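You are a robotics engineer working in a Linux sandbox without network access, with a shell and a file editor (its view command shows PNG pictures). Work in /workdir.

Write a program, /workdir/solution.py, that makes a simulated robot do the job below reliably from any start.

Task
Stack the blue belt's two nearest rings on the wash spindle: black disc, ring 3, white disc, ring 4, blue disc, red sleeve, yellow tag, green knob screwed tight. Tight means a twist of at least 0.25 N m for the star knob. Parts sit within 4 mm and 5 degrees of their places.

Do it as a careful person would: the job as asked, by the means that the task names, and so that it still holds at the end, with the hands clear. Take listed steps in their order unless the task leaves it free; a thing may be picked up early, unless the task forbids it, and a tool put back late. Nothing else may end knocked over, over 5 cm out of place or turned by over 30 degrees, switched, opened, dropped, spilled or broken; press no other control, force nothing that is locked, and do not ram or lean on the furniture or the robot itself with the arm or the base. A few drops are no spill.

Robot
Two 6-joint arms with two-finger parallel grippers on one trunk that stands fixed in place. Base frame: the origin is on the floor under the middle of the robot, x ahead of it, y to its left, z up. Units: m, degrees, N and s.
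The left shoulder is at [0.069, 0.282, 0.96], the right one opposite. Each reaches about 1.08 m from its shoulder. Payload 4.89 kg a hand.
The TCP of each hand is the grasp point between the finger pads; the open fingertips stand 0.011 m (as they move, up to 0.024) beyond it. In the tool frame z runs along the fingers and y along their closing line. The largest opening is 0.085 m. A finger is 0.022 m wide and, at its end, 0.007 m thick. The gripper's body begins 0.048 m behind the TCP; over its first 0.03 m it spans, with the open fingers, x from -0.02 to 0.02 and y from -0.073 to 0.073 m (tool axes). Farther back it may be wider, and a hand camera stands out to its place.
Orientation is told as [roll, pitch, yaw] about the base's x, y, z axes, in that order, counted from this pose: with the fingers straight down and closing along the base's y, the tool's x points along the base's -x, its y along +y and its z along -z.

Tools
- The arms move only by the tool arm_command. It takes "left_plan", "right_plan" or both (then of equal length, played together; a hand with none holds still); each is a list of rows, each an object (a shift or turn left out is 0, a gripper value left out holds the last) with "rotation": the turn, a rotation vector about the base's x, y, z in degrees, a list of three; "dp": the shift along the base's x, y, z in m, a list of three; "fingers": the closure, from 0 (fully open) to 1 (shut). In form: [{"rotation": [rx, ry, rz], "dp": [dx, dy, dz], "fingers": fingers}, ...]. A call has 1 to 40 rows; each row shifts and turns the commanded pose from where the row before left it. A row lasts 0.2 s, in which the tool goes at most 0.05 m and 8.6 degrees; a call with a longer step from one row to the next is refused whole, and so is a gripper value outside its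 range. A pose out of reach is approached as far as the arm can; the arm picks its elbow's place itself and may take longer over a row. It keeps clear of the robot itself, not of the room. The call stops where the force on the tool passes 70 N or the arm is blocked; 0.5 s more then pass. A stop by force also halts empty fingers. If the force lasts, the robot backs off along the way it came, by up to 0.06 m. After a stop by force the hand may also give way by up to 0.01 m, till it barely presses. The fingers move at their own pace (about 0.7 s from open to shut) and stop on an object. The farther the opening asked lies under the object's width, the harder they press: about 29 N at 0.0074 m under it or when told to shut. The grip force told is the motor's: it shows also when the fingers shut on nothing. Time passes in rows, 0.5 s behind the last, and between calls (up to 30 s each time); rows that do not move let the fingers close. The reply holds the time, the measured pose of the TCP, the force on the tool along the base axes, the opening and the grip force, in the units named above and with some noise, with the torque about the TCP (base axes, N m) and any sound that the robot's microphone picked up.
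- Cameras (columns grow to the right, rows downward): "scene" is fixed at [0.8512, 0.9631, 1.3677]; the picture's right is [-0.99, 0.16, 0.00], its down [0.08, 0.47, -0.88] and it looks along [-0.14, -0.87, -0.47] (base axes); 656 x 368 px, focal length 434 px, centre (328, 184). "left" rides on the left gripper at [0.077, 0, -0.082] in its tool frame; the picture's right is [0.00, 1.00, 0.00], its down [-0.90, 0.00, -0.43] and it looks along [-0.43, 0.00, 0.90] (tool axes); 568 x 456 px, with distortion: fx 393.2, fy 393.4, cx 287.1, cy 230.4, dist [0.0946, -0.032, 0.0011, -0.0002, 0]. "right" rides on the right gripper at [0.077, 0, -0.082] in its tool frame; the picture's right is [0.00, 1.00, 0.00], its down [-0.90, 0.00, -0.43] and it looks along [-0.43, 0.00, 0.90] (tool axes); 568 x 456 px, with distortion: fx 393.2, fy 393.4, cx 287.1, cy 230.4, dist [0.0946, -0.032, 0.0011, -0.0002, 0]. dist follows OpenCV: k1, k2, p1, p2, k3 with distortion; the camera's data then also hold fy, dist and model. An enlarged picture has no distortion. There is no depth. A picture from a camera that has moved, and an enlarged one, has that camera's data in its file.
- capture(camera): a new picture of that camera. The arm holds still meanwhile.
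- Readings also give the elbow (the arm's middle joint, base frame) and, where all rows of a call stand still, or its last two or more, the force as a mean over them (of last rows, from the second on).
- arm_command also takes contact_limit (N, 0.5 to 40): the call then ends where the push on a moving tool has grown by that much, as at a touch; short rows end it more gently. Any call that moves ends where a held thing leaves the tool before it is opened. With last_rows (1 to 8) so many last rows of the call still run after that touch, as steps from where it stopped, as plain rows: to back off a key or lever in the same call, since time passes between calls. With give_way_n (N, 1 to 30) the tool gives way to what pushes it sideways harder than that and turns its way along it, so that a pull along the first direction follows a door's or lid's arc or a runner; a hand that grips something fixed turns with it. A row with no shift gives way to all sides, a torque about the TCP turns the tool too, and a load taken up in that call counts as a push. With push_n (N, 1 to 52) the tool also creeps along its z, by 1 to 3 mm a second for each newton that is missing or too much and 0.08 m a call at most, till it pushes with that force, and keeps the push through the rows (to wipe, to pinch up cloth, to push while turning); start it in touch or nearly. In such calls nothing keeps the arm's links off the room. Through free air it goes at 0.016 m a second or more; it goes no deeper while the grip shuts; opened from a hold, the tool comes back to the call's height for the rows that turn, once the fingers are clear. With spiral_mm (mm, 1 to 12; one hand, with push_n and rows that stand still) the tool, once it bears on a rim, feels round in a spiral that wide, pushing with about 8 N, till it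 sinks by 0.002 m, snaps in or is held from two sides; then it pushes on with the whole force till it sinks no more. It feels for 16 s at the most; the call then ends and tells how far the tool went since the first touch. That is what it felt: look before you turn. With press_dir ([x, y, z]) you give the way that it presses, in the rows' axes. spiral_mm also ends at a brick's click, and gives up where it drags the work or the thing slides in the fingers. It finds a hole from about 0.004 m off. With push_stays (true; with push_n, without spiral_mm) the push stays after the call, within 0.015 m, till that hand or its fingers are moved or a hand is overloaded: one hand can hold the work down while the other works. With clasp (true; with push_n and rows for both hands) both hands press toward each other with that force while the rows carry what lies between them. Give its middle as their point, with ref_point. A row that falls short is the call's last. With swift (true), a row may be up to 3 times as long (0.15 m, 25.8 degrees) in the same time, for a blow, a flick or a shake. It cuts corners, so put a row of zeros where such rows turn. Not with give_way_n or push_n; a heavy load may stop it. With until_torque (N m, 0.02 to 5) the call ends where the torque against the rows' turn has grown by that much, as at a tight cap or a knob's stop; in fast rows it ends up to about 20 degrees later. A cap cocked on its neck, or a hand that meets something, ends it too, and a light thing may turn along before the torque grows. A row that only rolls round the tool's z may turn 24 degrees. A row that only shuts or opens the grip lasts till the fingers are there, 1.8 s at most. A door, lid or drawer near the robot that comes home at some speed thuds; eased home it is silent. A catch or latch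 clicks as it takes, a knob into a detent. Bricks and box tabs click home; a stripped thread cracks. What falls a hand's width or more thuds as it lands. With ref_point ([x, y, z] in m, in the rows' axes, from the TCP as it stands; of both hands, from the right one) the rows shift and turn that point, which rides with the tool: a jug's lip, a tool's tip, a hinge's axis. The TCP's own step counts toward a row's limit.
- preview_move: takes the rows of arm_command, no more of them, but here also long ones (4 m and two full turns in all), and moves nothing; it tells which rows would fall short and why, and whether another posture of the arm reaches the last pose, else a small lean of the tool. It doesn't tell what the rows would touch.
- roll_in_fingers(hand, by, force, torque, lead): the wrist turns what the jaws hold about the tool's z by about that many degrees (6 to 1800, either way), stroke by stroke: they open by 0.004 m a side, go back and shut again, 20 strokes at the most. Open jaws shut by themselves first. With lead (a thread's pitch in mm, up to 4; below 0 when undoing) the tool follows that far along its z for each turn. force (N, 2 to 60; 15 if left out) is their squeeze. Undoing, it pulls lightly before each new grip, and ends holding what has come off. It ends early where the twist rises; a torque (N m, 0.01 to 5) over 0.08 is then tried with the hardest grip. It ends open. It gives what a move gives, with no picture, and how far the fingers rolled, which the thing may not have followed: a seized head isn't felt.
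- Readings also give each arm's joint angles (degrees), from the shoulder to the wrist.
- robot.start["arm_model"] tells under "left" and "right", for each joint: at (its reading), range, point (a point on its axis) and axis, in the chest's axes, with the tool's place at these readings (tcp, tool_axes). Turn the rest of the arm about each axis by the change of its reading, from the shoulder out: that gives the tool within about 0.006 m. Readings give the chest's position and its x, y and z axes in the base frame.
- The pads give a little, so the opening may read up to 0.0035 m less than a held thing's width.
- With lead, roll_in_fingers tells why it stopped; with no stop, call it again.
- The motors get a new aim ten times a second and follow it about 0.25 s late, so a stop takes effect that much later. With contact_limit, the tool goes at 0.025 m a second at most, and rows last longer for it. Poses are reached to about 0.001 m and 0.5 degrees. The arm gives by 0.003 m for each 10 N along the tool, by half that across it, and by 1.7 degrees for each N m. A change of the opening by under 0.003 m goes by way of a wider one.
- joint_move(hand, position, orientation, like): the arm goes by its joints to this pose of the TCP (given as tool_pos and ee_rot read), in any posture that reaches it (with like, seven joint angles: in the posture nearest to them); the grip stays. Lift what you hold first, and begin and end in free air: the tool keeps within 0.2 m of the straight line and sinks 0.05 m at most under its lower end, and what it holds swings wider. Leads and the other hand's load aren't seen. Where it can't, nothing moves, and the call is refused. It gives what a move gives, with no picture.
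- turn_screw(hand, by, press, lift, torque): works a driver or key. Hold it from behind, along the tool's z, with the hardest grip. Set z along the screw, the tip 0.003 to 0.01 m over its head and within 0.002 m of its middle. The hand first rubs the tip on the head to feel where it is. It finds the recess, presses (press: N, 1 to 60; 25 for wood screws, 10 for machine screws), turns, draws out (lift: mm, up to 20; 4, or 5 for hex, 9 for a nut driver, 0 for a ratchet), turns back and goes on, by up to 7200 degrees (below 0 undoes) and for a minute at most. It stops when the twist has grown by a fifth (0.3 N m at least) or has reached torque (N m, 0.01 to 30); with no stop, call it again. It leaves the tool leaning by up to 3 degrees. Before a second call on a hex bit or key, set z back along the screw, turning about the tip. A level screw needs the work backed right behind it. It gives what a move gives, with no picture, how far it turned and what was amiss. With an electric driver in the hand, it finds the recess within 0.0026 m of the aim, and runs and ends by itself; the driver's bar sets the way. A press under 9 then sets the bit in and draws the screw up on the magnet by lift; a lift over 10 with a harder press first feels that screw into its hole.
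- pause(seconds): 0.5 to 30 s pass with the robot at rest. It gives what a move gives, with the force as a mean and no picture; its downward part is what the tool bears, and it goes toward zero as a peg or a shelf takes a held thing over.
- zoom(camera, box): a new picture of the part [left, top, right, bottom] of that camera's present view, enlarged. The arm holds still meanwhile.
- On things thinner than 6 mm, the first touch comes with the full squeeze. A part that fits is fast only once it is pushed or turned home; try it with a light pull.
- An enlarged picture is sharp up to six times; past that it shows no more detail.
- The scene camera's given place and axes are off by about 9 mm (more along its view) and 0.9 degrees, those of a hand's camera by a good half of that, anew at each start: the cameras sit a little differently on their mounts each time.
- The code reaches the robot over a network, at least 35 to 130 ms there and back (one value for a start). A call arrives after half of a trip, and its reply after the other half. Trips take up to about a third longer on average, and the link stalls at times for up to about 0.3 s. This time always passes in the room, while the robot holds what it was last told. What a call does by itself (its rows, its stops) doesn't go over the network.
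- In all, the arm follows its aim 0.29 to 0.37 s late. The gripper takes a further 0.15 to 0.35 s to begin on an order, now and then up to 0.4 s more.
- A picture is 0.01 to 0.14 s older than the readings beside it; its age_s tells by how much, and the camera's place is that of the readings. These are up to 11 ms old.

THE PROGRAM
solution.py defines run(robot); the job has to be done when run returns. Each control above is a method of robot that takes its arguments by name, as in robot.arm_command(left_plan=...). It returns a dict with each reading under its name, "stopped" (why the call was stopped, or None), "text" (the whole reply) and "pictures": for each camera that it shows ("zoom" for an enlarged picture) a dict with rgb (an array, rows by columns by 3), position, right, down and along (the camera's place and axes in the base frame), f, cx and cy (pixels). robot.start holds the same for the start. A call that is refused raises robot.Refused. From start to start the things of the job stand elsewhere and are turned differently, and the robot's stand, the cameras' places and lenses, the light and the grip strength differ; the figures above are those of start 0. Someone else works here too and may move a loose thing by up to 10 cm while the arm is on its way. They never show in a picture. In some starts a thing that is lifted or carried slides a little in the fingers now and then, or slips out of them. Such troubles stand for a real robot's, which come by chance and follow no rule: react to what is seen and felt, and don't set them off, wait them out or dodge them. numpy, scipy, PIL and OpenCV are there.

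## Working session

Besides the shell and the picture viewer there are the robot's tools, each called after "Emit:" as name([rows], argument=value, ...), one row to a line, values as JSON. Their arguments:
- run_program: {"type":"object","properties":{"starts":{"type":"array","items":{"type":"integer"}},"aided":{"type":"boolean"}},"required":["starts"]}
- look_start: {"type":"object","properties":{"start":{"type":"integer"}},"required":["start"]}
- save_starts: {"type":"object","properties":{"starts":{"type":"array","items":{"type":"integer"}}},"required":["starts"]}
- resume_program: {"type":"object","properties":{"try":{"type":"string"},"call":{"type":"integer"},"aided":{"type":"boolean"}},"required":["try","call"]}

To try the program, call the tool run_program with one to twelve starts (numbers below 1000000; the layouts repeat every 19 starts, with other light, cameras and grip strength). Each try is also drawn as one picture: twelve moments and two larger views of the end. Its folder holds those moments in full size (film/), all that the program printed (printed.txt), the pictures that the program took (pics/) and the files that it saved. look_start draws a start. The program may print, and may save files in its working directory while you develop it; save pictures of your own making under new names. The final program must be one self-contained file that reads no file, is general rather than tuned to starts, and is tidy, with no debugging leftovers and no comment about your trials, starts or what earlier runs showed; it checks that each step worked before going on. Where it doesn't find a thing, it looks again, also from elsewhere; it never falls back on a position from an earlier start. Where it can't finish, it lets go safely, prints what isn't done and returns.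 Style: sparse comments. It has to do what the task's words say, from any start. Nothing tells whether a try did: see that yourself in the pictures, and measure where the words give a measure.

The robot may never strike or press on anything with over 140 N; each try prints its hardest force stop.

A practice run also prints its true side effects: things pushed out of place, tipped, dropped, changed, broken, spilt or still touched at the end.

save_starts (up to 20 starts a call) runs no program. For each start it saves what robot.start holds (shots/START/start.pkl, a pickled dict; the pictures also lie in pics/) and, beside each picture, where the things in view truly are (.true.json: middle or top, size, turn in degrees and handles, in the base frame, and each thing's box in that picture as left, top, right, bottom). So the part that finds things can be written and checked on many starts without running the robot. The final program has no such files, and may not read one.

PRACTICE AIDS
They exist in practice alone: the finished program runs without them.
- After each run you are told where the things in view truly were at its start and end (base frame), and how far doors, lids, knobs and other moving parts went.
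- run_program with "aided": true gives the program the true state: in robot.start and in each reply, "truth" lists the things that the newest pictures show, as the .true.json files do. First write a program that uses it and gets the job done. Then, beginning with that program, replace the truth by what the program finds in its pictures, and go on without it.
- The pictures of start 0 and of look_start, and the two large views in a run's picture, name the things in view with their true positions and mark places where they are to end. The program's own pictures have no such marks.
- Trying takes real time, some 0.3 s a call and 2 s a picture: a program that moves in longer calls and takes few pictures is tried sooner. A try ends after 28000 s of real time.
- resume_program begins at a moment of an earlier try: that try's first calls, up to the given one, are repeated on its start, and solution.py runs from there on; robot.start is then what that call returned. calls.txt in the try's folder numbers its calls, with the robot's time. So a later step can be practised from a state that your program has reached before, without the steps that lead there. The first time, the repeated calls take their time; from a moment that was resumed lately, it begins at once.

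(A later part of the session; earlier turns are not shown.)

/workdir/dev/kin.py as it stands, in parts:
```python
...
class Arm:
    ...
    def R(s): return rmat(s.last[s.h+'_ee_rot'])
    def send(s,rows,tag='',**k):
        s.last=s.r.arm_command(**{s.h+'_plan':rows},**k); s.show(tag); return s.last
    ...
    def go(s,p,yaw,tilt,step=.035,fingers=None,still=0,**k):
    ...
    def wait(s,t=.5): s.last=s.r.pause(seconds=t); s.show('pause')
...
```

```bash
cd /workdir; cat layouts.txt | head -80; python3 - <<'E'
import json,pickle
d=pickle.load(open('shots/0/start.pkl','rb'))
print([k for k in d]); print(d['arm_model']); print(d['text'])
th=json.load(open('shots/0/pics/000_scene.true.json'))
print({k:v for k,v in th.items() if k!='things'})
for t in th['things']: print(t)
E
```

```text
--- 0 [0.5694, 0.3205, 1.0766] [0.54, -0.1502, 1.1247] [0.0, 0.0, 0.0] [0.0, 0.0, 0.0] [-0.0, -0.0001, 0.9599] [0.8512 0.9631 1.3677] [-0.1427 -0.869  -0.4739] 433.9 393.2 [ 0.0946 -0.032   0.0011 -0.0002  0.    ] (456, 568, 3)
   wash [0.756, -0.109, 0.874] 116.0 | black [0.605, 0.231, 0.809] -125.0 | white [0.688, 0.065, 0.815] -25.0 | blue [0.738, 0.184, 0.816] 145.0 | red [0.689, 0.284, 0.81] 128.0 | yellow [0.673, 0.451, 0.805] -177.0 | steel [0.938, -0.208, 0.893] -17.0 | steel [1.045, -0.21, 0.893] -65.0 | star [0.788, 0.357, 0.811] 154.0 | steel [0.909, 0.343, 0.818] -90.0
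--- 1 [0.6327, 0.3461, 1.0631] [0.5473, -0.1204, 1.115] [0.0, 0.0, 0.0] [0.0, 0.0, 0.0] [0.0001, -0.0002, 0.9602] [1.4845 0.3887 1.2918] [-0.8864 -0.3238 -0.3309] 505.5 393.2 [ 0.0946 -0.032   0.0011 -0.0002  0.    ] (456, 568, 3)
   wash [0.666, -0.019, 0.874] 170.0 | black [0.491, 0.167, 0.809] -22.0 | white [0.635, 0.144, 0.815] -82.0 | blue [0.628, 0.322, 0.816] -95.0 | red [0.602, 0.487, 0.81] 148.0 | yellow [0.518, 0.418, 0.805] 68.0 | steel [0.797, -0.151, 0.893] -19.0 | steel [0.904, -0.163, 0.893] -69.0 | star [0.539, 0.261, 0.811] -78.0 | steel [0.759, 0.393, 0.818] -90.0 | parts [0.805, 0.3, 0.809] -90.0 | steel [0.852, 0.3, 0.818] -22.0 | steel [0.852, 0.393, 0.818] -39.0 | bench [0.81, 0.57, 0.809] -90.0
--- 2 [0.6751, 0.3709, 1.0943] [0.572, -0.248, 1.1498] [0.0, 0.0, 0.0] [0.0, 0.0, 0.0] [0.0001, -0.0001, 0.96] [ 1.2432 -0.7048  1.1874] [-0.637   0.7118 -0.296 ] 505.5 393.2 [ 0.0946 -0.032   0.0011 -0.0002  0.    ] (456, 568, 3)
   wash [0.717, -0.145, 0.874] 43.0 | black [0.69, 0.084, 0.809] -142.0 | white [0.805, -0.007, 0.815] -15.0 | blue [0.734, 0.216, 0.816] -123.0 | red [0.597, 0.332, 0.81] -170.0 | yellow [0.606, 0.223, 0.805] -92.0 | steel [0.901, -0.257, 0.893] -18.0 | steel [0.995, -0.261, 0.893] -65.0 | star [0.693, 0.349, 0.811] 105.0 | steel [0.859, 0.293, 0.818] -90.0 | bench [0.91, 0.47, 0.809] -90.0 | steel [0.952, 0.293, 0.818] -39.0 | parts [0.905, 0.2, 0.809] -90.0 | steel [0.952, 0.2, 0.818] -22.0
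--- 3 [0.5213, 0.3153, 1.0751] [0.5174, -0.2163, 1.0764] [0.0, 0.0, 0.0] [0.0, 0.0, 0.0] [0.0, 0.0, 0.9599] [1.4487 0.5724 1.2169] [-0.7558 -0.5891 -0.2859] 505.5 393.2 [ 0.0946 -0.032   0.0011 -0.0002  0.    ] (456, 568, 3)
   wash [0.829, -0.049, 0.874] 131.0 | black [0.555, 0.174, 0.809] -145.0 | white [0.615, 0.049, 0.815] 161.0 | blue [0.744, 0.213, 0.816] -75.0 | red [0.752, 0.387, 0.81] 59.0 | yellow [0.75, 0.121, 0.805] 148.0 | steel [0.9, -0.207, 0.893] -17.0 | steel [0.995, -0.211, 0.893] -65.0 | star [0.643, 0.3, 0.811] -81.0 | steel [0.859, 0.343, 0.818] -90.0
--- 4 [0.6279, 0.3878, 1.1074] [0.5283, -0.1868, 1.1008] [0.0, 0.0, 0.0] [0.1, 0.0, 0.0] [0.0001, 0.0001, 0.9602] [0.884  1.0043 1.1364] [-0.2905 -0.9339 -0.2086] 505.5 393.2 [ 0.0946 -0.032   0.0011 -0.0002  0.    ] (456, 568, 3)
   wash [0.583, -0.071, 0.874] 62.0 | black [0.506, 0.135, 0.809] -36.0 | white [0.578, 0.255, 0.815] 8.0 | blue [0.621, 0.416, 0.816] -179.0 | red [0.52, 0.35, 0.81] -179.0 | yellow [0.63, 0.125, 0.805] 170.0 | steel [0.799, -0.208, 0.893] -16.0 | steel [0.983, -0.174, 0.893] -60.0 | star [0.482, 0.265, 0.811] 78.0 | steel [0.759, 0.343, 0.818] -90.0 | steel [0.852, 0.343, 0.818] -39.0 | bench [0.81, 0.52, 0.809] -90.0 | parts [0.805, 0.25, 0.809] -90.0 | steel [0.852, 0.25, 0.818] -22.0
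--- 5 [0.4931, 0.2669, 1.1298] [0.5541, -0.2209, 1.0661] [0.0, 0.0, 0.0] [0.0, 0.0, 0.0] [-0.0002, 0.0002, 0.9601] [1.0067 0.8766 1.2327] [-0.4291 -0.8427 -0.3253] 505.5 393.2 [ 0.0946 -0.032   0.0011 -0.0002  0.    ] (456, 568, 3)
   wash [0.654, -0.13, 0.874] 141.0 | black [0.572, 0.27, 0.809] 152.0 | white [0.586, 0.067, 0.815] 83.0 | blue [0.69, 0.181, 0.816] -71.0 | red [0.55, 0.368, 0.81] 86.0 | yellow [0.542, 0.174, 0.805] -109.0 | steel [0.829, -0.273, 0.893] 12.0 | steel [0.945, -0.26, 0.893] -65.0 | star [0.693, 0.372, 0.811] -46.0 | steel [0.809, 0.293, 0.818] -90.0
--- 6 [0.543, 0.1397, 1.0651] [0.6636, -0.4536, 1.1054] [0.0, 0.0, 0.0] [0.0, 0.0, -0.1] [-0.0, -0.0001, 0.96] [1.1042 0.7407 1.2644] [-0.4579 -0.8129 -0.3598] 505.5 393.2 [ 0.0946 -0.032   0.0011 -0.0002  0.    ] (456, 568, 3)
   wash [0.688, -0.264, 0.874] 2.0 | black [0.612, 0.33, 0.809] 71.0 | white [0.65, -0.001, 0.815] -110.0 | blue [0.725, 0.272, 0.816] 14.0 | red [0.606, 0.206, 0.81] 119.0 | yellow [0.744, 0.013, 0.805] 139.0 | steel [0.907, -0.31, 0.893] -20.0 | steel [0.995, -0.311, 0.893] -65.0 | star [0.638, 0.137, 0.811] -62.0 | steel [0.859, 0.243, 0.818] -90.0 | parts [0.905, 0.15, 0.809] -90.0
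--- 7 [0.6346, 0.4133, 1.0612] [0.5235, -0.2008, 1.1449] [0.0, 0.0, 0.0] [0.0, 0.0, 0.0] [0.0001, 0.0, 0.9599] [ 0.4263 -0.7716  1.3797] [ 0.2724  0.8532 -0.4448] 505.5 393.2 [ 0.0946 -0.032   0.0011 -0.0002  0.    ] (456, 568, 3)
   wash [0.614, -0.048, 0.874] -45.0 | black [0.586, 0.156, 0.809] 57.0 | white [0.77, 0.047, 0.815] -84.0 | blue [0.655, 0.27, 0.816] -114.0 | red [0.496, 0.164, 0.81] -20.0 | yellow [0.56, 0.328, 0.805] 83.0 | steel [0.851, -0.203, 0.893] -20.0 | steel [0.977, -0.205, 0.893] -68.0 | star [0.581, 0.401, 0.811] 12.0 | steel [0.809, 0.343, 0.818] -90.0 | bench [0.86, 0.52, 0.809] -90.0 | steel [0.902, 0.343, 0.818] -39.0 | parts [0.855, 0.25, 0.809] -90.0 | steel [0.902, 0.25, 0.818] -22.0
--- 8 [0.4847, 0.2818, 1.1666] [0.5259, -0.1937, 1.1368] [0.0, 0.0, 0.0] [0.0, 0.0, 0.0] [-0.0002, -0.0, 0.96] [ 0.745  -0.8541  1.1866] [-0.0281  0.9688 -0.2461] 505.5 393.2 [ 0.0946 -0.032   0.0011 -0.0002  0.    ] (456, 568, 3)
   wash [0.678, -0.097, 0.874] 76.0 | black [0.51, -0.017, 0.809] -85.0 | white [0.585, 0.103, 0.815] -80.0 | blue [0.557, 0.225, 0.816] -74.0 | red [0.602, 0.381, 0.81] 13.0 | yellow [0.467, 0.301, 0.805] -177.0 | steel [0.807, -0.26, 0.893] -20.0 | steel [0.913, -0.262, 0.893] -65.0 | star [0.643, 0.279, 0.811] 116.0 | steel [0.759, 0.293, 0.818] -90.0
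--- 9 [0.6531, 0.3437, 1.1116] [0.5549, -0.2108, 1.1117] [0.0, 0.0, 0.0] [0.0, 0.0, 0.0] [0.0001, -0.0001, 0.9601] [1.3329 0.5818 1.3159] [-0.7403 -0.5656 -0.3633] 505.5 393.2 [ 0.0946 -0.032   0.0011 -0.0002  0.    ] (456, 568, 3)
   wash [0.574, -0.105, 0.874] 20.0 | black [0.451, 0.155, 0.809] -97.0 | white [0.544, 0.03, 0.815] -17.0 | blue [0.588, 0.325, 0.816] -96.0 | red [0.542, 0.423, 0.81] 49.0 | yellow [0.609, 0.184, 0.805] 8.0 | steel [0.768, -0.216, 0.893] -22.0 | steel [0.915, -0.187, 0.893] 150.0 | star [0.466, 0.325, 0.811] 28.0 | steel [0.709, 0.343, 0.818] -90.0 | steel [0.802, 0.343, 0.818] -39.0 | parts [0.755, 0.25, 0.809] -90.0 | steel [0.802, 0.25, 0.818] -22.0 | bench [0.76, 0.52, 0.809] -90.0
--- 10 [0.5467, 0.1239, 1.1061] [0.4973, -0.3932, 1.071] [0.0, 0.0, 0.0] [-0.1, 0.0, 0.0] [0.0001, 0.0002, 0.9599] [ 1.2132 -0.8566  1.1921] [-0.615   0.7434 -0.263 ] 505.5 393.2 [ 0.0946 -0.032   0.0011 -0.0002  0.    ] (456, 568, 3)
   wash [0.663, -0.411, 0.874] 102.0 | black [0.737, -0.085, 0.809] -1.0 | white [0.609, 0.202, 0.815] -18.0 | blue [0.709, 0.126, 0.816] -90.0 | red [0.524, 0.174, 0.81] -141.0 | yellow [0.577, 0.061, 0.805] 16.0 | steel [0.84, -0.305, 0.893] -15.0 | steel [0.987, -0.286, 0.893] -145.0 | star [0.559, -0.11, 0.811] 35.0 | steel [0.809, 0.243, 0.818] -90.0 | parts [0.855, 0.15, 0.809] -90.0
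--- 11 [0.5469, 0.3304, 1.1591] [0.5378, -0.1581, 1.0943] [0.0, 0.0, 0.0] [0.1, 0.0, 0.0] [0.0001, -0.0001, 0.9601] [1.4644 0.4025 1.3233] [-0.8387 -0.3966 -0.3731] 505.5 393.2 [ 0.0946 -0.032   0.0011 -0.0002  0.    ] (456, 568, 3)
   wash [0.578, -0.097, 0.874] -93.0 | black [0.507, 0.095, 0.809] 145.0 | white [0.625, 0.077, 0.815] 130.0 | blue [0.481, 0.362, 0.816] 180.0 | red [0.618, 0.308, 0.81] -163.0 | yellow [0.631, 0.429, 0.805] -141.0 | steel [0.796, -0.21, 0.893] -23.0 | steel [0.917, -0.216, 0.893] -65.0 | star [0.502, 0.269, 0.811] -54.0 | steel [0.759, 0.343, 0.818] -90.0 | parts [0.805, 0.25, 0.809] -90.0
--- 12 [0.5656, 0.2077, 1.0928] [0.5137, -0.2243, 1.1634] [0.0, 0.0, 0.0] [0.0, 0.0, 0.0] [0.0001, 0.0, 0.9599] [0.1156 0.7529 1.1464] [ 0.4729 -0.8398 -0.2666] 487.3 393.2 [ 0.0946 -0.032   0.0011 -0.0002  0.    ] (456, 568, 3)
   wash [0.633, -0.136, 0.874] -131.0 | black [0.51, 0.035, 0.809] -102.0 | white [0.6, 0.152, 0.815] -108.0 | blue [0.501, 0.345, 0.816] -82.0 | red [0.609, 0.064, 0.81] 8.0 | yellow [0.477, 0.132, 0.805] 31.0 | steel [0.823, -0.308, 0.893] -21.0 | steel [1.014, -0.31, 0.893] -159.0 | star [0.612, -0.003, 0.811] -149.0 | steel [0.759, 0.243, 0.818] -90.0 | parts [0.805, 0.15, 0.809] -90.0 | steel [0.852, 0.243, 0.818] -39.0 | steel [0.852, 0.15, 0.818] -22.0 | bench [0.81, 0.42, 0.809] -90.0
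--- 13 [0.5306, 0.1812, 1.1233] [0.5241, -0.1981, 1.1252] [0.0, 0.0, 0.0] [0.1, -0.1, 0.0] [0.0, 0.0, 0.96] [1.4862 0.0422 1.3006] [-0.9262 -0.1473 -0.3471] 505.5 393.2 [ 0.0946 -0.032   0.0011 -0.0002  0.    ] (456, 568, 3)
   wash [0.534, -0.158, 0.874] 56.0 | black [0.436, 0.043, 0.809] 42.0 | white [0.55, 0.037, 0.815] -36.0 | blue [0.605, 0.195, 0.816] -99.0 | red [0.528, 0.215, 0.81] 176.0 | yellow [0.453, 0.226, 0.805] -66.0 | steel [0.759, -0.299, 0.893] 10.0 | steel [0.882, -0.31, 0.893] 112.0 | star [0.462, 0.334, 0.811] 40.0 | steel [0.709, 0.243, 0.818] -90.0 | parts [0.755, 0.15, 0.809] -90.0 | steel [0.802, 0.15, 0.818] -22.0 | steel [0.802, 0.243, 0.818] -39.0
--- 14 [0.6167, 0.4898, 1.1123] [0.4633, -0.1021, 1.1574] [0.0, 0.0, 0.0] [0.0, 0.0, 0.0] [0.0, -0.0001, 0.96] [1.4544 0.1198 1.3251] [-0.9196 -0.0256 -0.392 ] 505.5 393.2 [ 0.0946 -0.032   0.0011 -0.0002  0.    ] (456, 568, 3)
   wash [0.557, 0.015, 0.874] -96.0 | black [0.465, 0.174, 0.809] 155.0 | white [0.58, 0.189, 0.815] 91.0 | blue [0.455, 0.522, 0.816] 94.0 | red [0.478, 0.324, 0.81] -176.0 | yellow [0.539, 0.467, 0.805] -93.0 | steel [0.74, -0.162, 0.893] -20.0 | steel [0.845, -0.16, 0.893] -65.0 | star [0.602, 0.301, 0.811] -124.0 | steel [0.709, 0.393, 0.818] -90.0 | bench [0.76, 0.57, 0.809] -90.0 | steel [0.802, 0.393, 0.818] -39.0 | parts [0.755, 0.3, 0.809] -90.0 | steel [0.802, 0.3, 0.818] -22.0
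--- 15 [0.5505, 0.231, 1.0772] [0.5163, -0.2179, 1.1137] [0.0, 0.0, 0.0] [0.1, 0.0, 0.0] [0.0001, 0.0002, 0.96] [ 1.3584 -0.4206  1.3161] [-0.7737  0.4295 -0.4658] 484.3 393.2 [ 0.0946 -0.032   0.0011 -0.0002  0.    ] (456, 568, 3)
   wash [0.591, -0.189, 0.874] -108.0 | black [0.48, -0.035, 0.809] 103.0 | white [0.639, -0.031, 0.815] -12.0 | blue [0.628, 0.154, 0.816] -100.0 | red [0.633, 0.362, 0.81] -15.0 | yellow [0.496, 0.094, 0.805] 167.0 | steel [0.789, -0.265, 0.893] -22.0 | steel [0.895, -0.26, 0.893] -65.0 | star [0.602, 0.267, 0.811] -22.0 | steel [0.759, 0.293, 0.818] -90.0 | parts [0.805, 0.2, 0.809] -90.0 | steel [0.852, 0.2, 0.818] -22.0 | steel [0.852, 0.293, 0.818] -39.0 | bench [0.81, 0.47, 0.809] -90.0
--- 16 [0.591, 0.3294, 1.1292] [0.5141, -0.223, 1.0752] [0.0, 0.0, 0.0] [0.0, 0.0, 0.0] [-0.0001, -0.0001, 0.9602] [0.1259 0.6886 1.2039] [ 0.6373 -0.7021 -0.3176] 474.6 393.2 [ 0.0946 -0.032   0.0011 -0.0002  0.    ] (456, 568, 3)
   wash [0.738, -0.094, 0.874] -1.0 | black [0.584, 0.159, 0.809] 84.0 | white [0.697, 0.061, 0.815] -19.0 | blue [0.73, 0.189, 0.816] -113.0 | red [0.685, 0.386, 0.81] 115.0 | yellow [0.573, 0.303, 0.805] -61.0 | steel [0.92, -0.258, 0.893] -21.0 | steel [1.044, -0.256, 0.893] -152.0 | star [0.659, 0.31, 0.811] -137.0 | steel [0.859, 0.293, 0.818] -90.0
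--- 17 [0.663, 0.2779, 1.0937] [0.6594, -0.3938, 1.1144] [0.0, 0.0, 0.0] [-0.1, 0.0, 0.0] [-0.0, -0.0, 0.9601] [1.6671 0.3442 1.1604] [-0.8594 -0.473  -0.1942] 505.5 393.2 [ 0.0946 -0.032   0.0011 -0.0002  0.    ] (456, 568, 3)
   wash [0.74, -0.242, 0.874] 32.0 | black [0.651, -0.106, 0.809] -112.0 | white [0.79, -0.089, 0.815] 110.0 | blue [0.684, 0.148, 0.816] -60.0 | red [0.814, 0.125, 0.81] 126.0 | yellow [0.68, 0.299, 0.805] -106.0 | steel [0.961, -0.339, 0.893] 2.0 | steel [1.11, -0.384, 0.893] 5.0 | star [0.798, 0.302, 0.811] -169.0 | steel [0.909, 0.193, 0.818] -90.0 | bench [0.96, 0.37, 0.809] -90.0 | steel [1.002, 0.193, 0.818] -39.0 | parts [0.955, 0.1, 0.809] -90.0
--- 18 [0.534, 0.1712, 1.1275] [0.5159, -0.2184, 1.1222] [0.0, 0.0, 0.0] [0.1, 0.0, 0.0] [0.0002, -0.0001, 0.9599] [0.8619 0.873  1.3142] [-0.233  -0.889  -0.3943] 495.1 393.2 [ 0.0946 -0.032   0.0011 -0.0002  0.    ] (456, 568, 3)
   wash [0.803, -0.171, 0.874] 142.0 | black [0.621, -0.096, 0.809] 29.0 | white [0.697, 0.016, 0.815] 53.0 | blue [0.67, 0.161, 0.816] -119.0 | red [0.543, 0.159, 0.81] 141.0 | yellow [0.552, 0.092, 0.805] 94.0 | steel [0.826, -0.336, 0.893] -41.0 | steel [1.026, -0.328, 0.893] -57.0 | star [0.637, 0.307, 0.811] 113.0 | steel [0.809, 0.243, 0.818] -90.0
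['stopped', 'text', 'time', 'left_tool_pos', 'left_ee_rot', 'left_force', 'left_wrist_torque', 'left_opening', 'left_finger_force', 'left_joint angles', 'left_elbow', 'right_tool_pos', 'right_ee_rot', 'right_force', 'right_wrist_torque', 'right_opening', 'right_finger_force', 'right_joint angles', 'right_elbow', 'chest position', 'chest axes', 'pictures', 'arm_model']
{'left': {'at': [-3.9, 2.01, 0.0, 97.69, 99.7, 90.0, -3.9], 'range': [[-170.0, 170.0], [-95.0, 112.0], [0.0, 0.0], [2.0, 164.0], [-66.0, 273.0], [-170.0, 170.0], [-175.0, 175.0]], 'point': [[0.06, 0.42, 0.0], [0.0694, 0.2823, 0.0], [0.0694, 0.2823, 0.0], [0.0754, 0.414, 0.4247], [0.4609, 0.4403, 0.3587], [0.4695, 0.3136, 0.3587], [0.5693, 0.3204, 0.2587]], 'axis': [[0.0, 0.0, -1.0], [-0.068, 0.9977, 0.0], [0.0, 0.0, 0.0], [-0.068, 0.9977, 0.0], [0.068, -0.9977, 0.0], [0.9977, 0.068, 0.0], [0.0, 0.0, 1.0]], 'slides': [False, False, False, False, False, False, False], 'tcp': [0.5693, 0.3204, 0.1166], 'tool_axes': [[-1.0, 0.0, 0.0], [0.0, 1.0, 0.0], [0.0, 0.0, -1.0]]}, 'right': {'at': [15.26, 5.74, 0.0, 86.63, 92.37, 90.0, 15.26], 'range': [[-170.0, 170.0], [-95.0, 112.0], [0.0, 0.0], [2.0, 164.0], [-66.0, 273.0], [-170.0, 170.0], [-175.0, 175.0]], 'point': [[0.06, -0.42, 0.0], [0.0237, -0.2869, 0.0], [0.0237, -0.2869, 0.0], [0.0992, -0.4021, 0.4229], [0.477, -0.299, 0.4067], [0.4436, -0.1765, 0.4067], [0.5401, -0.1502, 0.3067]], 'axis': [[0.0, 0.0, 1.0], [-0.2632, 0.9648, 0.0], [0.0, 0.0, 0.0], [-0.2632, 0.9648, 0.0], [0.2632, -0.9648, 0.0], [-0.9648, -0.2632, -0.0001], [0.0001, 0.0, -1.0]], 'slides': [False, False, False, False, False, False, False], 'tcp': [0.5401, -0.1501, 0.1646], 'tool_axes': [[-1.0, 0.0001, -0.0001], [0.0001, 1.0, 0.0], [0.0001, 0.0, -1.0]]}}
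time: 0.0
left_tool_pos: [0.5694, 0.3205, 1.0766]
left_ee_rot: [0.0, 0.0, 0.0]
left_force: [0.0, -0.7, -0.7]
left_wrist_torque: [0.0, -0.03, -0.02]
left_opening: 0.0851
left_finger_force: 0.1
left_joint angles: [-3.9, 2.0, 0.0, 97.7, 99.7, 90.0, -3.9]
left_elbow: [0.0736, 0.4111, 1.3871]
right_tool_pos: [0.54, -0.1502, 1.1247]
right_ee_rot: [0.0, 0.0, 0.0]
right_force: [0.2, 0.6, 0.4]
right_wrist_torque: [-0.01, 0.0, -0.01]
right_opening: 0.0853
right_finger_force: 0.0
right_joint angles: [15.3, 5.7, 0.0, 86.6, 92.4, 90.0, 15.3]
right_elbow: [0.0985, -0.401, 1.3834]
chest position: [-0.0, -0.0001, 0.9599]
chest axes: [[1.0, 0.0, 0.0], [0.0, 1.0, 0.0], [0.0, 0.0, 1.0]]
{'time_s': 0.0}
{'name': 'wash spindle', 'centre': [0.756, -0.109, 0.874], 'size': [0.12, 0.09, 0.149], 'yaw': 116.0, 'tilt': 0, 'foot_top_z': [0.8, 0.949], 'box': [277, 121, 327, 183]}
{'name': 'black disc', 'centre': [0.605, 0.231, 0.809], 'size': [0.07, 0.07, 0.018], 'yaw': -125.0, 'tilt': 0, 'foot_top_z': [0.8, 0.818], 'box': [371, 224, 403, 247]}
{'name': 'white disc', 'centre': [0.688, 0.065, 0.815], 'size': [0.07, 0.07, 0.03], 'yaw': -25.0, 'tilt': 0, 'foot_top_z': [0.8, 0.83], 'box': [322, 186, 351, 207]}
{'name': 'blue disc', 'centre': [0.738, 0.184, 0.816], 'size': [0.07, 0.07, 0.032], 'yaw': 145.0, 'tilt': 0, 'foot_top_z': [0.8, 0.832], 'box': [308, 214, 340, 237]}
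{'name': 'red sleeve', 'centre': [0.689, 0.284, 0.81], 'size': [0.028, 0.027, 0.02], 'yaw': 128.0, 'tilt': 0, 'foot_top_z': [0.8, 0.82], 'box': [347, 244, 361, 260]}
{'name': 'yellow lot tag', 'centre': [0.673, 0.451, 0.805], 'size': [0.048, 0.046, 0.01], 'yaw': -177.0, 'tilt': 0, 'foot_top_z': [0.8, 0.81], 'box': [370, 301, 398, 326]}
{'name': 'steel ring', 'centre': [0.938, -0.208, 0.893], 'size': [0.08, 0.08, 0.026], 'yaw': -17.0, 'tilt': 0, 'foot_top_z': [0.88, 0.906], 'box': [219, 123, 248, 142]}
{'name': 'steel ring', 'centre': [1.045, -0.21, 0.893], 'size': [0.08, 0.08, 0.026], 'yaw': -65.0, 'tilt': 0, 'foot_top_z': [0.88, 0.906], 'box': [179, 125, 210, 144]}
{'name': 'star knob', 'centre': [0.788, 0.357, 0.811], 'size': [0.04, 0.04, 0.022], 'yaw': 154.0, 'tilt': 0, 'foot_top_z': [0.8, 0.822], 'box': [300, 271, 322, 290]}
{'name': 'bench scale tare button', 'centre': [0.874, 0.465, 0.819], 'handles': [[0.874, 0.465, 0.821]], 'moves': 'slides', 'axis': [0.0, 0.0, -1.0], 'now': -0.0, 'shut_open': [0.0, 0.002], 'box': [260, 324, 272, 333]}
{'name': 'steel ring', 'centre': [0.909, 0.343, 0.818], 'size': [0.08, 0.08, 0.026], 'yaw': -90.0, 'tilt': 0, 'foot_top_z': [0.805, 0.831], 'box': [222, 261, 267, 299]}
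{'name': 'gauge block drawer', 'centre': [0.753, 0.43, 0.687], 'handles': [[0.557, 0.43, 0.705]], 'moves': 'slides', 'axis': [-1.0, 0.0, 0.0], 'now': 0.0, 'shut_open': [0.0, 0.36]}
```

View /workdir/start0/pics/000_scene.png

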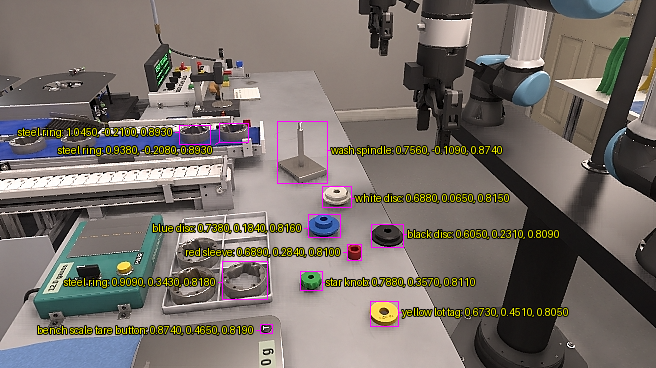

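```bash
cd /workdir; python3 - <<'E'
import pickle,cv2,numpy as np
D,th,sp=pickle.load(open('runs/007_start2/data.pkl','rb'))
print([(i,t,h) for i,(t,h,*_) in enumerate(D) if not t.startswith('z:') or 'ring' in t])
D6=pickle.load(open('runs/006_start8/data.pkl','rb'))
print([(i,t) for i,(t,h,*_) in enumerate(D6)])
ims=[cv2.resize(D[i][2]['rgb'],(568,456)) for i in (0,1,2,3,4,5)]
cv2.imwrite('/tmp/g1.png',np.vstack([np.hstack(ims[:3]),np.hstack(ims[3:])])[...,::-1])
E
ls runs/006_start8 runs/006_start8/pics | head -50
```

```text
[(0, 'survey', 'left'), (1, 'survey', 'right'), (2, 'survey', 'right'), (3, 'belt', 'right'), (4, 'z:ring0', 'right'), (5, 'z:ring1', 'right'), (6, 'survey', 'left'), (7, 'cal', 'left'), (13, 'cal', 'left'), (20, 'cal', 'left'), (26, 'cal', 'left'), (31, 'cal', 'left'), (35, 'cal', 'left'), (41, 'cal', 'right'), (44, 'cal', 'right'), (47, 'z:ring0', 'right'), (50, 'cal', 'right'), (54, 'cal', 'right'), (58, 'cal', 'right'), (63, 'cal', 'right')]
[(0, 'pre'), (1, 'prez'), (2, 'held0'), (3, 'held0z'), (4, 'held1'), (5, 'over'), (6, 'overz'), (7, 'down'), (8, 'after'), (9, 'pre'), (10, 'prez'), (11, 'held0'), (12, 'held0z'), (13, 'held1'), (14, 'over'), (15, 'overz'), (16, 'down'), (17, 'after'), (18, 'pre'), (19, 'prez'), (20, 'held0'), (21, 'held0z'), (22, 'held1'), (23, 'over'), (24, 'overz'), (25, 'down'), (26, 'after'), (27, 'pre'), (28, 'prez'), (29, 'held0'), (30, 'held0z'), (31, 'held1'), (32, 'over'), (33, 'overz'), (34, 'down'), (35, 'after')]
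runs/006_start8:
calls.txt
data.pkl
film
film.png
pics
printed.txt
solution.py

runs/006_start8/pics:
000_left.json
000_left.png
000_right.json
000_right.png
000_scene.json
000_scene.png
007_right.json
007_right.png
008_zoom.json
008_zoom.png
013_right.json
013_right.png
014_zoom.json
014_zoom.png
018_right.json
018_right.png
021_right.json
021_right.png
022_zoom.json
022_zoom.png
033_right.json
033_right.png
034_zoom.json
034_zoom.png
040_right.json
040_right.png
045_right.json
045_right.png
046_zoom.json
046_zoom.png
051_right.json
051_right.png
052_zoom.json
052_zoom.png
056_right.json
056_right.png
060_right.json
060_right.png
061_zoom.json
061_zoom.png
```

View /tmp/g1.png

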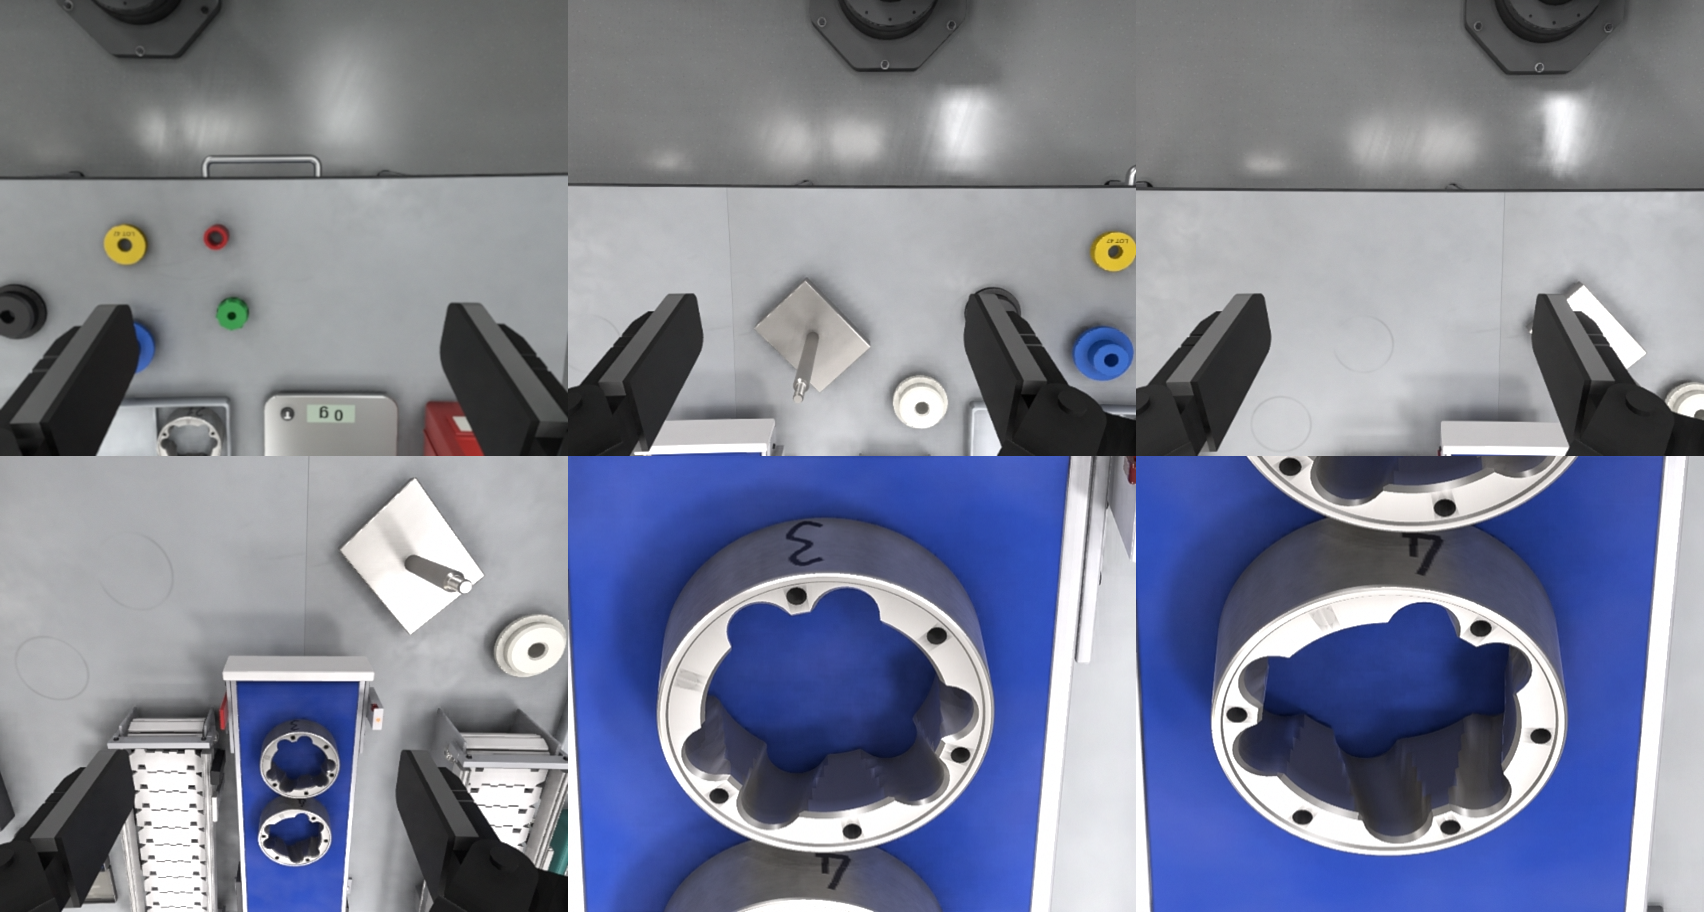

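```bash
cd /workdir; python3 - <<'E'
import pickle,cv2,numpy as np
D=pickle.load(open('runs/006_start8/data.pkl','rb'))
ims=[cv2.resize(D[i][2]['rgb'],(426,342),interpolation=cv2.INTER_AREA) for i in (9,13,14,17, 18,22,23,26, 0,2,32,35)]
cv2.imwrite('/tmp/g2.png',np.vstack([np.hstack(ims[i:i+4]) for i in (0,4,8)])[...,::-1])
E
cat runs/006_start8/solution.py | sed -n '55,120p'
```

```text
        k1,k2,p1,p2,k3=pic['dist']; r2=x*x+y*y; k=1+k1*r2+k2*r2*r2
        x,y=x*k+2*p1*x*y+p2*(r2+2*x*x),y*k+p1*(r2+2*y*y)+2*p2*x*y
    return np.array([pic['cx']+pic['f']*x,pic['cy']+pic.get('fy',pic['f'])*y])
def run(robot):
    L,Rr=Arm(robot,'left'),Arm(robot,'right')
    th=robot.start['truth']; g=lambda n:[np.array(x['centre']) for x in th if x['name']==n]
    out=[]
    def shot(a,tag,P=None,half=90):
        pic=robot.capture(camera=a.h)['pictures'][a.h]; out.append((tag,a.h,pic,a.p,a.R))
        if P is not None:
            u,v=project(pic,P)
            z=robot.zoom(camera=a.h,box=[max(0,int(u-half)),max(0,int(v-half*.8)),min(568,int(u+half)),min(456,int(v+half*.8))])['pictures']['zoom']; out.append((tag+'z',a.h,z,a.p,a.R))
    L.go([.35,.62,1.2],0,0)
    a=Rr
    S=g('wash spindle')[0]; K=g('black disc')[0]
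    def tcp(C,z,yaw,tilt,zt): return np.array([C[0],C[1],z])-ori(yaw,tilt)@[-.011,0,zt]+ori(yaw,0)@[-.002,0,0]
    def choose(C,z):
        for yaw in range(-175,-90,5):
            j,m=a.ik(tcp(C,z,yaw,45,.02),ori(yaw,45))
            if 0<j[5]<160 and m>0.003: print('yaw',yaw,j,m); return yaw
    def stack(K,zc,zt,f,zs):
        yaw=choose(K,zc)
        a.go(tcp(K,1.0,yaw,45,zt),yaw,45,fingers=f); print('   ik',a.ik(a.p,a.R),a.last['right_joint angles'])
        a.go(tcp(K,zc+.045,yaw,45,zt),yaw,45); a.fine(tcp(K,zc+.045,yaw,45,zt),yaw,45); shot(a,'pre',K,130)
        a.go(tcp(K,zc,yaw,45,zt),yaw,45,step=.005,contact_limit=6); a.fine(tcp(K,zc,yaw,45,zt),yaw,45)
        a.grip(1); shot(a,'held0',K,150)
        a.go(tcp(K,.98,yaw,45,zt),yaw,45,step=.025); a.wait(); shot(a,'held1')
        yaw=choose(S,.85)
        d=ori(yaw,0)@[1,0,0]
        a.go(tcp(S,.985,yaw,45,zt),yaw,45,step=.025); a.fine(tcp(S,.98,yaw,45,zt),yaw,45); shot(a,'over',[S[0],S[1],.96],150)
        for z in (.94,.91,zs+.02,zs-.004):
            a.go(tcp(S,z,yaw,45,zt),yaw,45,step=.005,contact_limit=6); a.wait()
        shot(a,'down')
        robot.zoom(camera='scene',box=[150,170,430,328])
        a.grip(f)
        a.go(a.p-a.R[:,2]*.03,yaw,45,step=.01); a.go(a.p-d*.06+[0,0,.02],yaw,45,step=.02); a.go(a.p+[0,0,.15],yaw,45); shot(a,'after')
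    stack(K,.808,.02,.15,.82)
    rings=sorted([c for c in g('steel ring') if c[2]>.85],key=lambda c:c[0])
    stack(rings[0],.888,.014,0,.826)
    stack(g('white disc')[0],.82,.02,.15,.852)
    stack(rings[1],.888,.014,0,.858)
    pickle.dump(out,open('data.pkl','wb'))
```

View /tmp/g2.png

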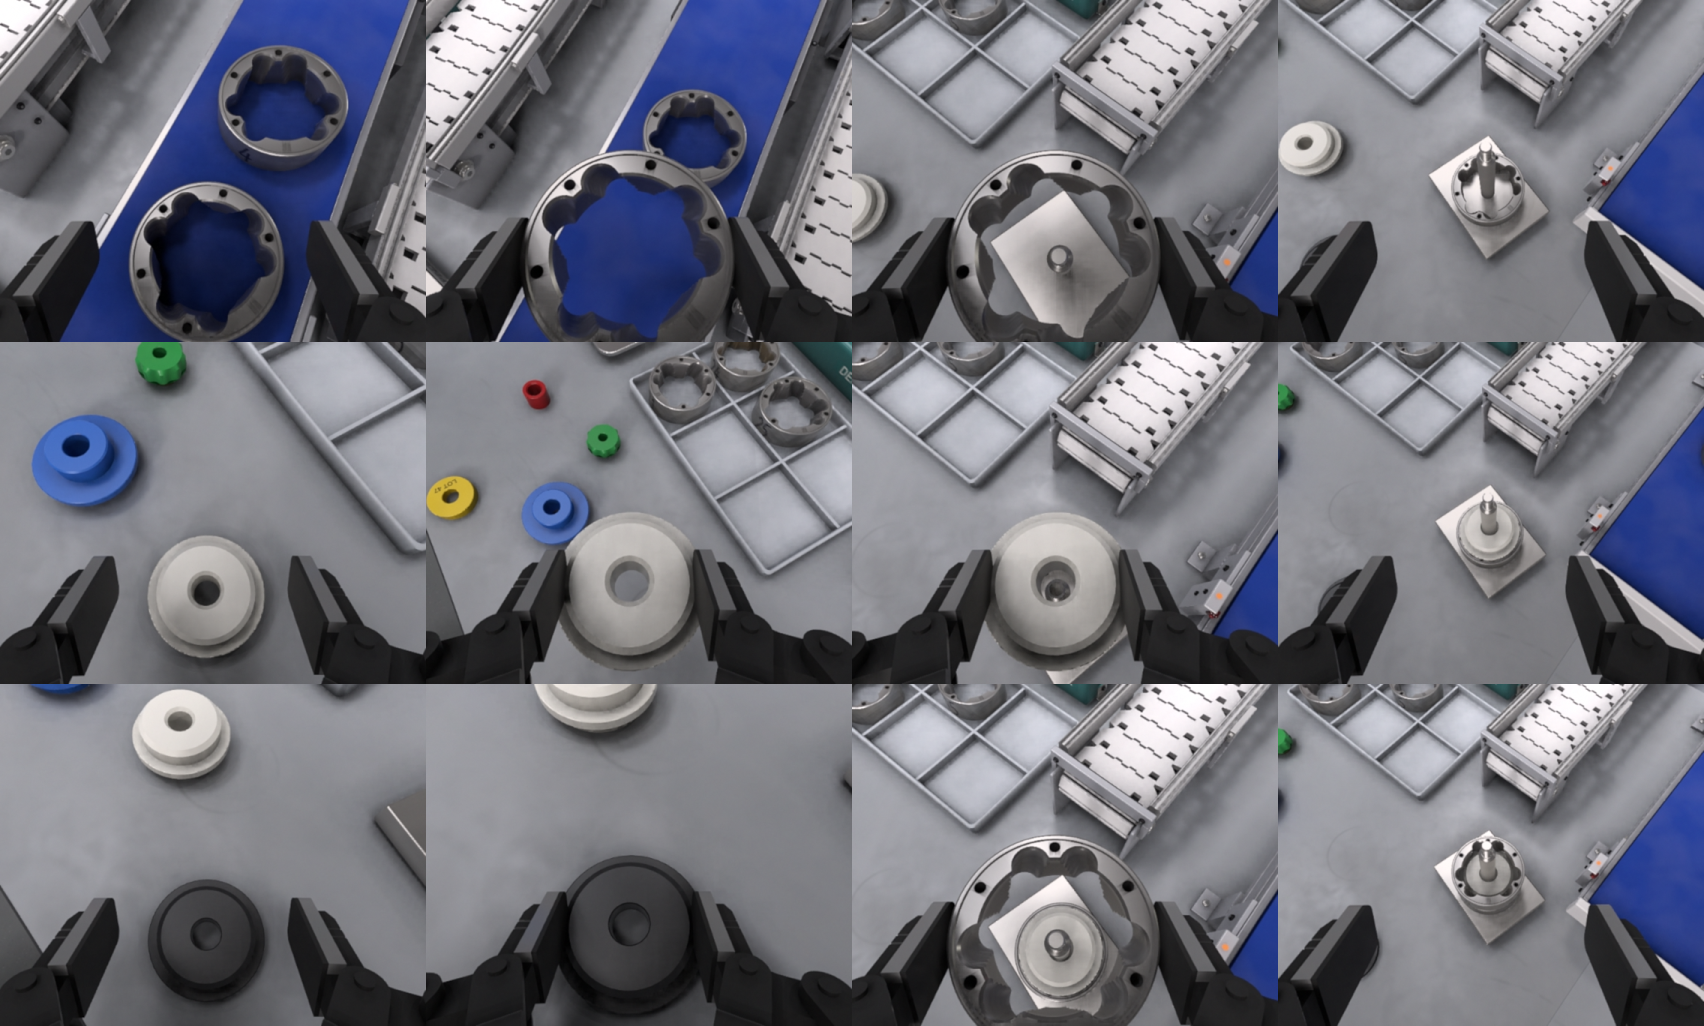

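```bash
cd /workdir; cat dev/kin.py > solution.py; cat >> solution.py <<'E'
def run(robot):
    a=Arm(robot,'right'); a.show=lambda t='':None
    a.go([.55,-.2,1.1],-135,45); p0=a.p; R0=a.R
    def rep(tag,want): print(tag,((a.p-p0-want)*1e3).round(1),Rot.from_matrix(a.R@R0.T).as_rotvec(degrees=True).round(1),a.last['time'])
    tot=np.zeros(3)
    for i in range(8):
        d=np.array([0,0,-.002]); tot=tot+d; a.send([{'dp':d.tolist()}]); rep('dz',tot)
    for i in range(8):
        d=np.array([.0004*(-1)**i,0,0]); tot=tot+d; a.send([{'dp':d.tolist()}]); rep('dx',tot)
    for i in range(3):
        a.wait(.5); rep('pause',tot)
    for i in range(8):
        d=np.array([0,0,.02*(-1)**i]); tot=tot+d; a.send([{'dp':(d/4).tolist()}]*4,contact_limit=6); rep('guard',tot)
    for i in range(6):
        d=np.array([0,0,.1*(-1)**i]); tot=tot+d; a.send([{'dp':(d/5).tolist()}]*5); rep('long',tot)
    for i in range(4):
        a.send([{'fingers':.3*(i%2)}]); rep('grip',tot)
E
```

```text
(no output)
```

Emit:
run_program(starts=[0], aided=true)

```text
start 0: the program ran to its end; ended at 54 s after 38 calls; force stops 0; side effects: none; picture: runs/009_start0/film.png
truly, at the start (base frame, m): wash spindle middle [0.756, -0.109, 0.874], turned 116.0 degrees; black disc middle [0.605, 0.231, 0.809], turned -125.0 degrees; white disc middle [0.688, 0.065, 0.815], turned -25.0 degrees; blue disc middle [0.738, 0.184, 0.816], turned 145.0 degrees; red sleeve middle [0.689, 0.284, 0.81], turned 128.0 degrees; yellow lot tag middle [0.673, 0.451, 0.805], turned -177.0 degrees; steel ring middle [0.938, -0.208, 0.893], turned -17.0 degrees; steel ring middle [1.045, -0.21, 0.893], turned -65.0 degrees; star knob middle [0.788, 0.357, 0.811], turned 154.0 degrees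; bench scale tare button middle [0.874, 0.465, 0.819], slid to -0.0 (shut 0.0, open 0.002); steel ring middle [0.909, 0.343, 0.818], turned -90.0 degrees; gauge block drawer middle [0.753, 0.43, 0.687], slid to 0.0 (shut 0.0, open 0.36)
truly, at the end (base frame, m): wash spindle middle [0.756, -0.109, 0.874], turned 116.0 degrees; black disc middle [0.605, 0.231, 0.809], turned -125.0 degrees; white disc middle [0.688, 0.065, 0.815], turned -25.0 degrees; blue disc middle [0.738, 0.184, 0.816], turned 145.0 degrees; red sleeve middle [0.689, 0.284, 0.81], turned 128.0 degrees; yellow lot tag middle [0.673, 0.451, 0.805], turned -177.0 degrees; steel ring middle [0.938, -0.208, 0.893], turned -17.0 degrees; steel ring middle [1.045, -0.21, 0.893], turned -65.0 degrees; star knob middle [0.788, 0.357, 0.811], turned 154.0 degrees; bench scale tare button middle [0.874, 0.465, 0.819], slid to -0.0 (shut 0.0, open 0.002); steel ring middle [0.909, 0.343, 0.818], turned -90.0 degrees; gauge block drawer middle [0.753, 0.43, 0.687], slid to 0.0 (shut 0.0, open 0.36)
truly, parts that move: bench scale tare button slides from 0 (shut) to 2 (open) mm: -0 at the start, -0 to -0 on the way, -0 at the end; gauge block drawer slides from 0 (shut) to 360 (open) mm: 0 at the start, 0 to 0 on the way, 0 at the end
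dz [-0.1  0.1  0.1] [-0.  -0.1  0. ] 5.6
dz [0.1 1.3 0.9] [-0.  -0.1  0. ] 6.6
dz [0.  1.3 0.8] [0.  0.  0.1] 7.6
dz [0.1 0.1 0.5] [0.  0.  0.1] 8.7
dz [-0.2  0.3  0.4] [-0.  -0.1  0. ] 9.7
dz [-0.1  0.3  0.3] [-0.  -0.1  0. ] 10.7
dz [-0.1  1.3  0.5] [-0.  -0.1  0. ] 11.7
dz [-0.1  0.9  0.6] [0.  0.  0.1] 12.7
dx [-0.5  0.9  0.7] [-0.  -0.1  0. ] 13.7
dx [-0.1  0.9  0.7] [-0.  -0.1  0. ] 14.8
dx [0.5 0.7 0.5] [-0.  -0.1  0. ] 15.8
dx [-0.2 -0.3  0.4] [0.  0.  0.1] 16.8
dx [ 0.   0.6 -0.2] [-0.  -0.1  0. ] 17.8
dx [ 0.3  0.5 -0.1] [-0.  -0.1  0. ] 18.8
dx [ 0.8  0.3 -0.9] [-0.  -0.1  0. ] 19.9
dx [ 0.9  0.4 -0.7] [-0.  -0.1  0. ] 20.9
pause [ 0.9  0.4 -0.7] [-0.  -0.1  0. ] 22.0
pause [ 0.9  0.4 -0.7] [-0.  -0.1  0. ] 23.1
pause [ 0.9  0.3 -0.7] [-0.  -0.1  0. ] 24.2
guard [ 0.2  0.2 -0.6] [-0.  -0.1  0. ] 25.8
guard [ 0.2  0.1 -0.7] [0.  0.  0.1] 27.4
guard [ 0.3  0.2 -0.8] [-0.  -0.1  0. ] 29.0
guard [-0.8  0.   0.3] [0.  0.  0.1] 30.6
guard [-0.8  0.9 -0.6] [0.  0.  0.1] 32.2
guard [-0.1  0.2  0.6] [-0.  -0.1  0. ] 33.9
guard [0.1 0.2 0.3] [-0.  -0.1  0. ] 35.5
guard [-0.3  0.5 -0.1] [0.  0.  0.1] 37.1
long [ 0.3 -1.7  1. ] [-0.  -0.1  0. ] 38.9
long [-0.1 -0.1  0.3] [-0.  -0.1  0. ] 40.7
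long [-0.6 -0.7 -1.5] [-0.  -0.1  0. ] 42.5
long [ 0.3  0.  -0. ] [0.  0.  0.1] 44.3
long [-0.1  0.9 -0.1] [-0.  -0.1  0. ] 46.1
long [-0.2  0.8  0.5] [0.  0.  0.1] 47.9
grip [-0.2  0.8  0.5] [-0.  -0.1  0. ] 48.9
grip [-0.2  0.8  0.5] [-0.  -0.1  0. ] 50.5
grip [-0.2  0.8  0.5] [-0.  -0.1  0. ] 52.2
grip [-0.2  0.8  0.5] [-0.  -0.1  0. ] 53.6
```

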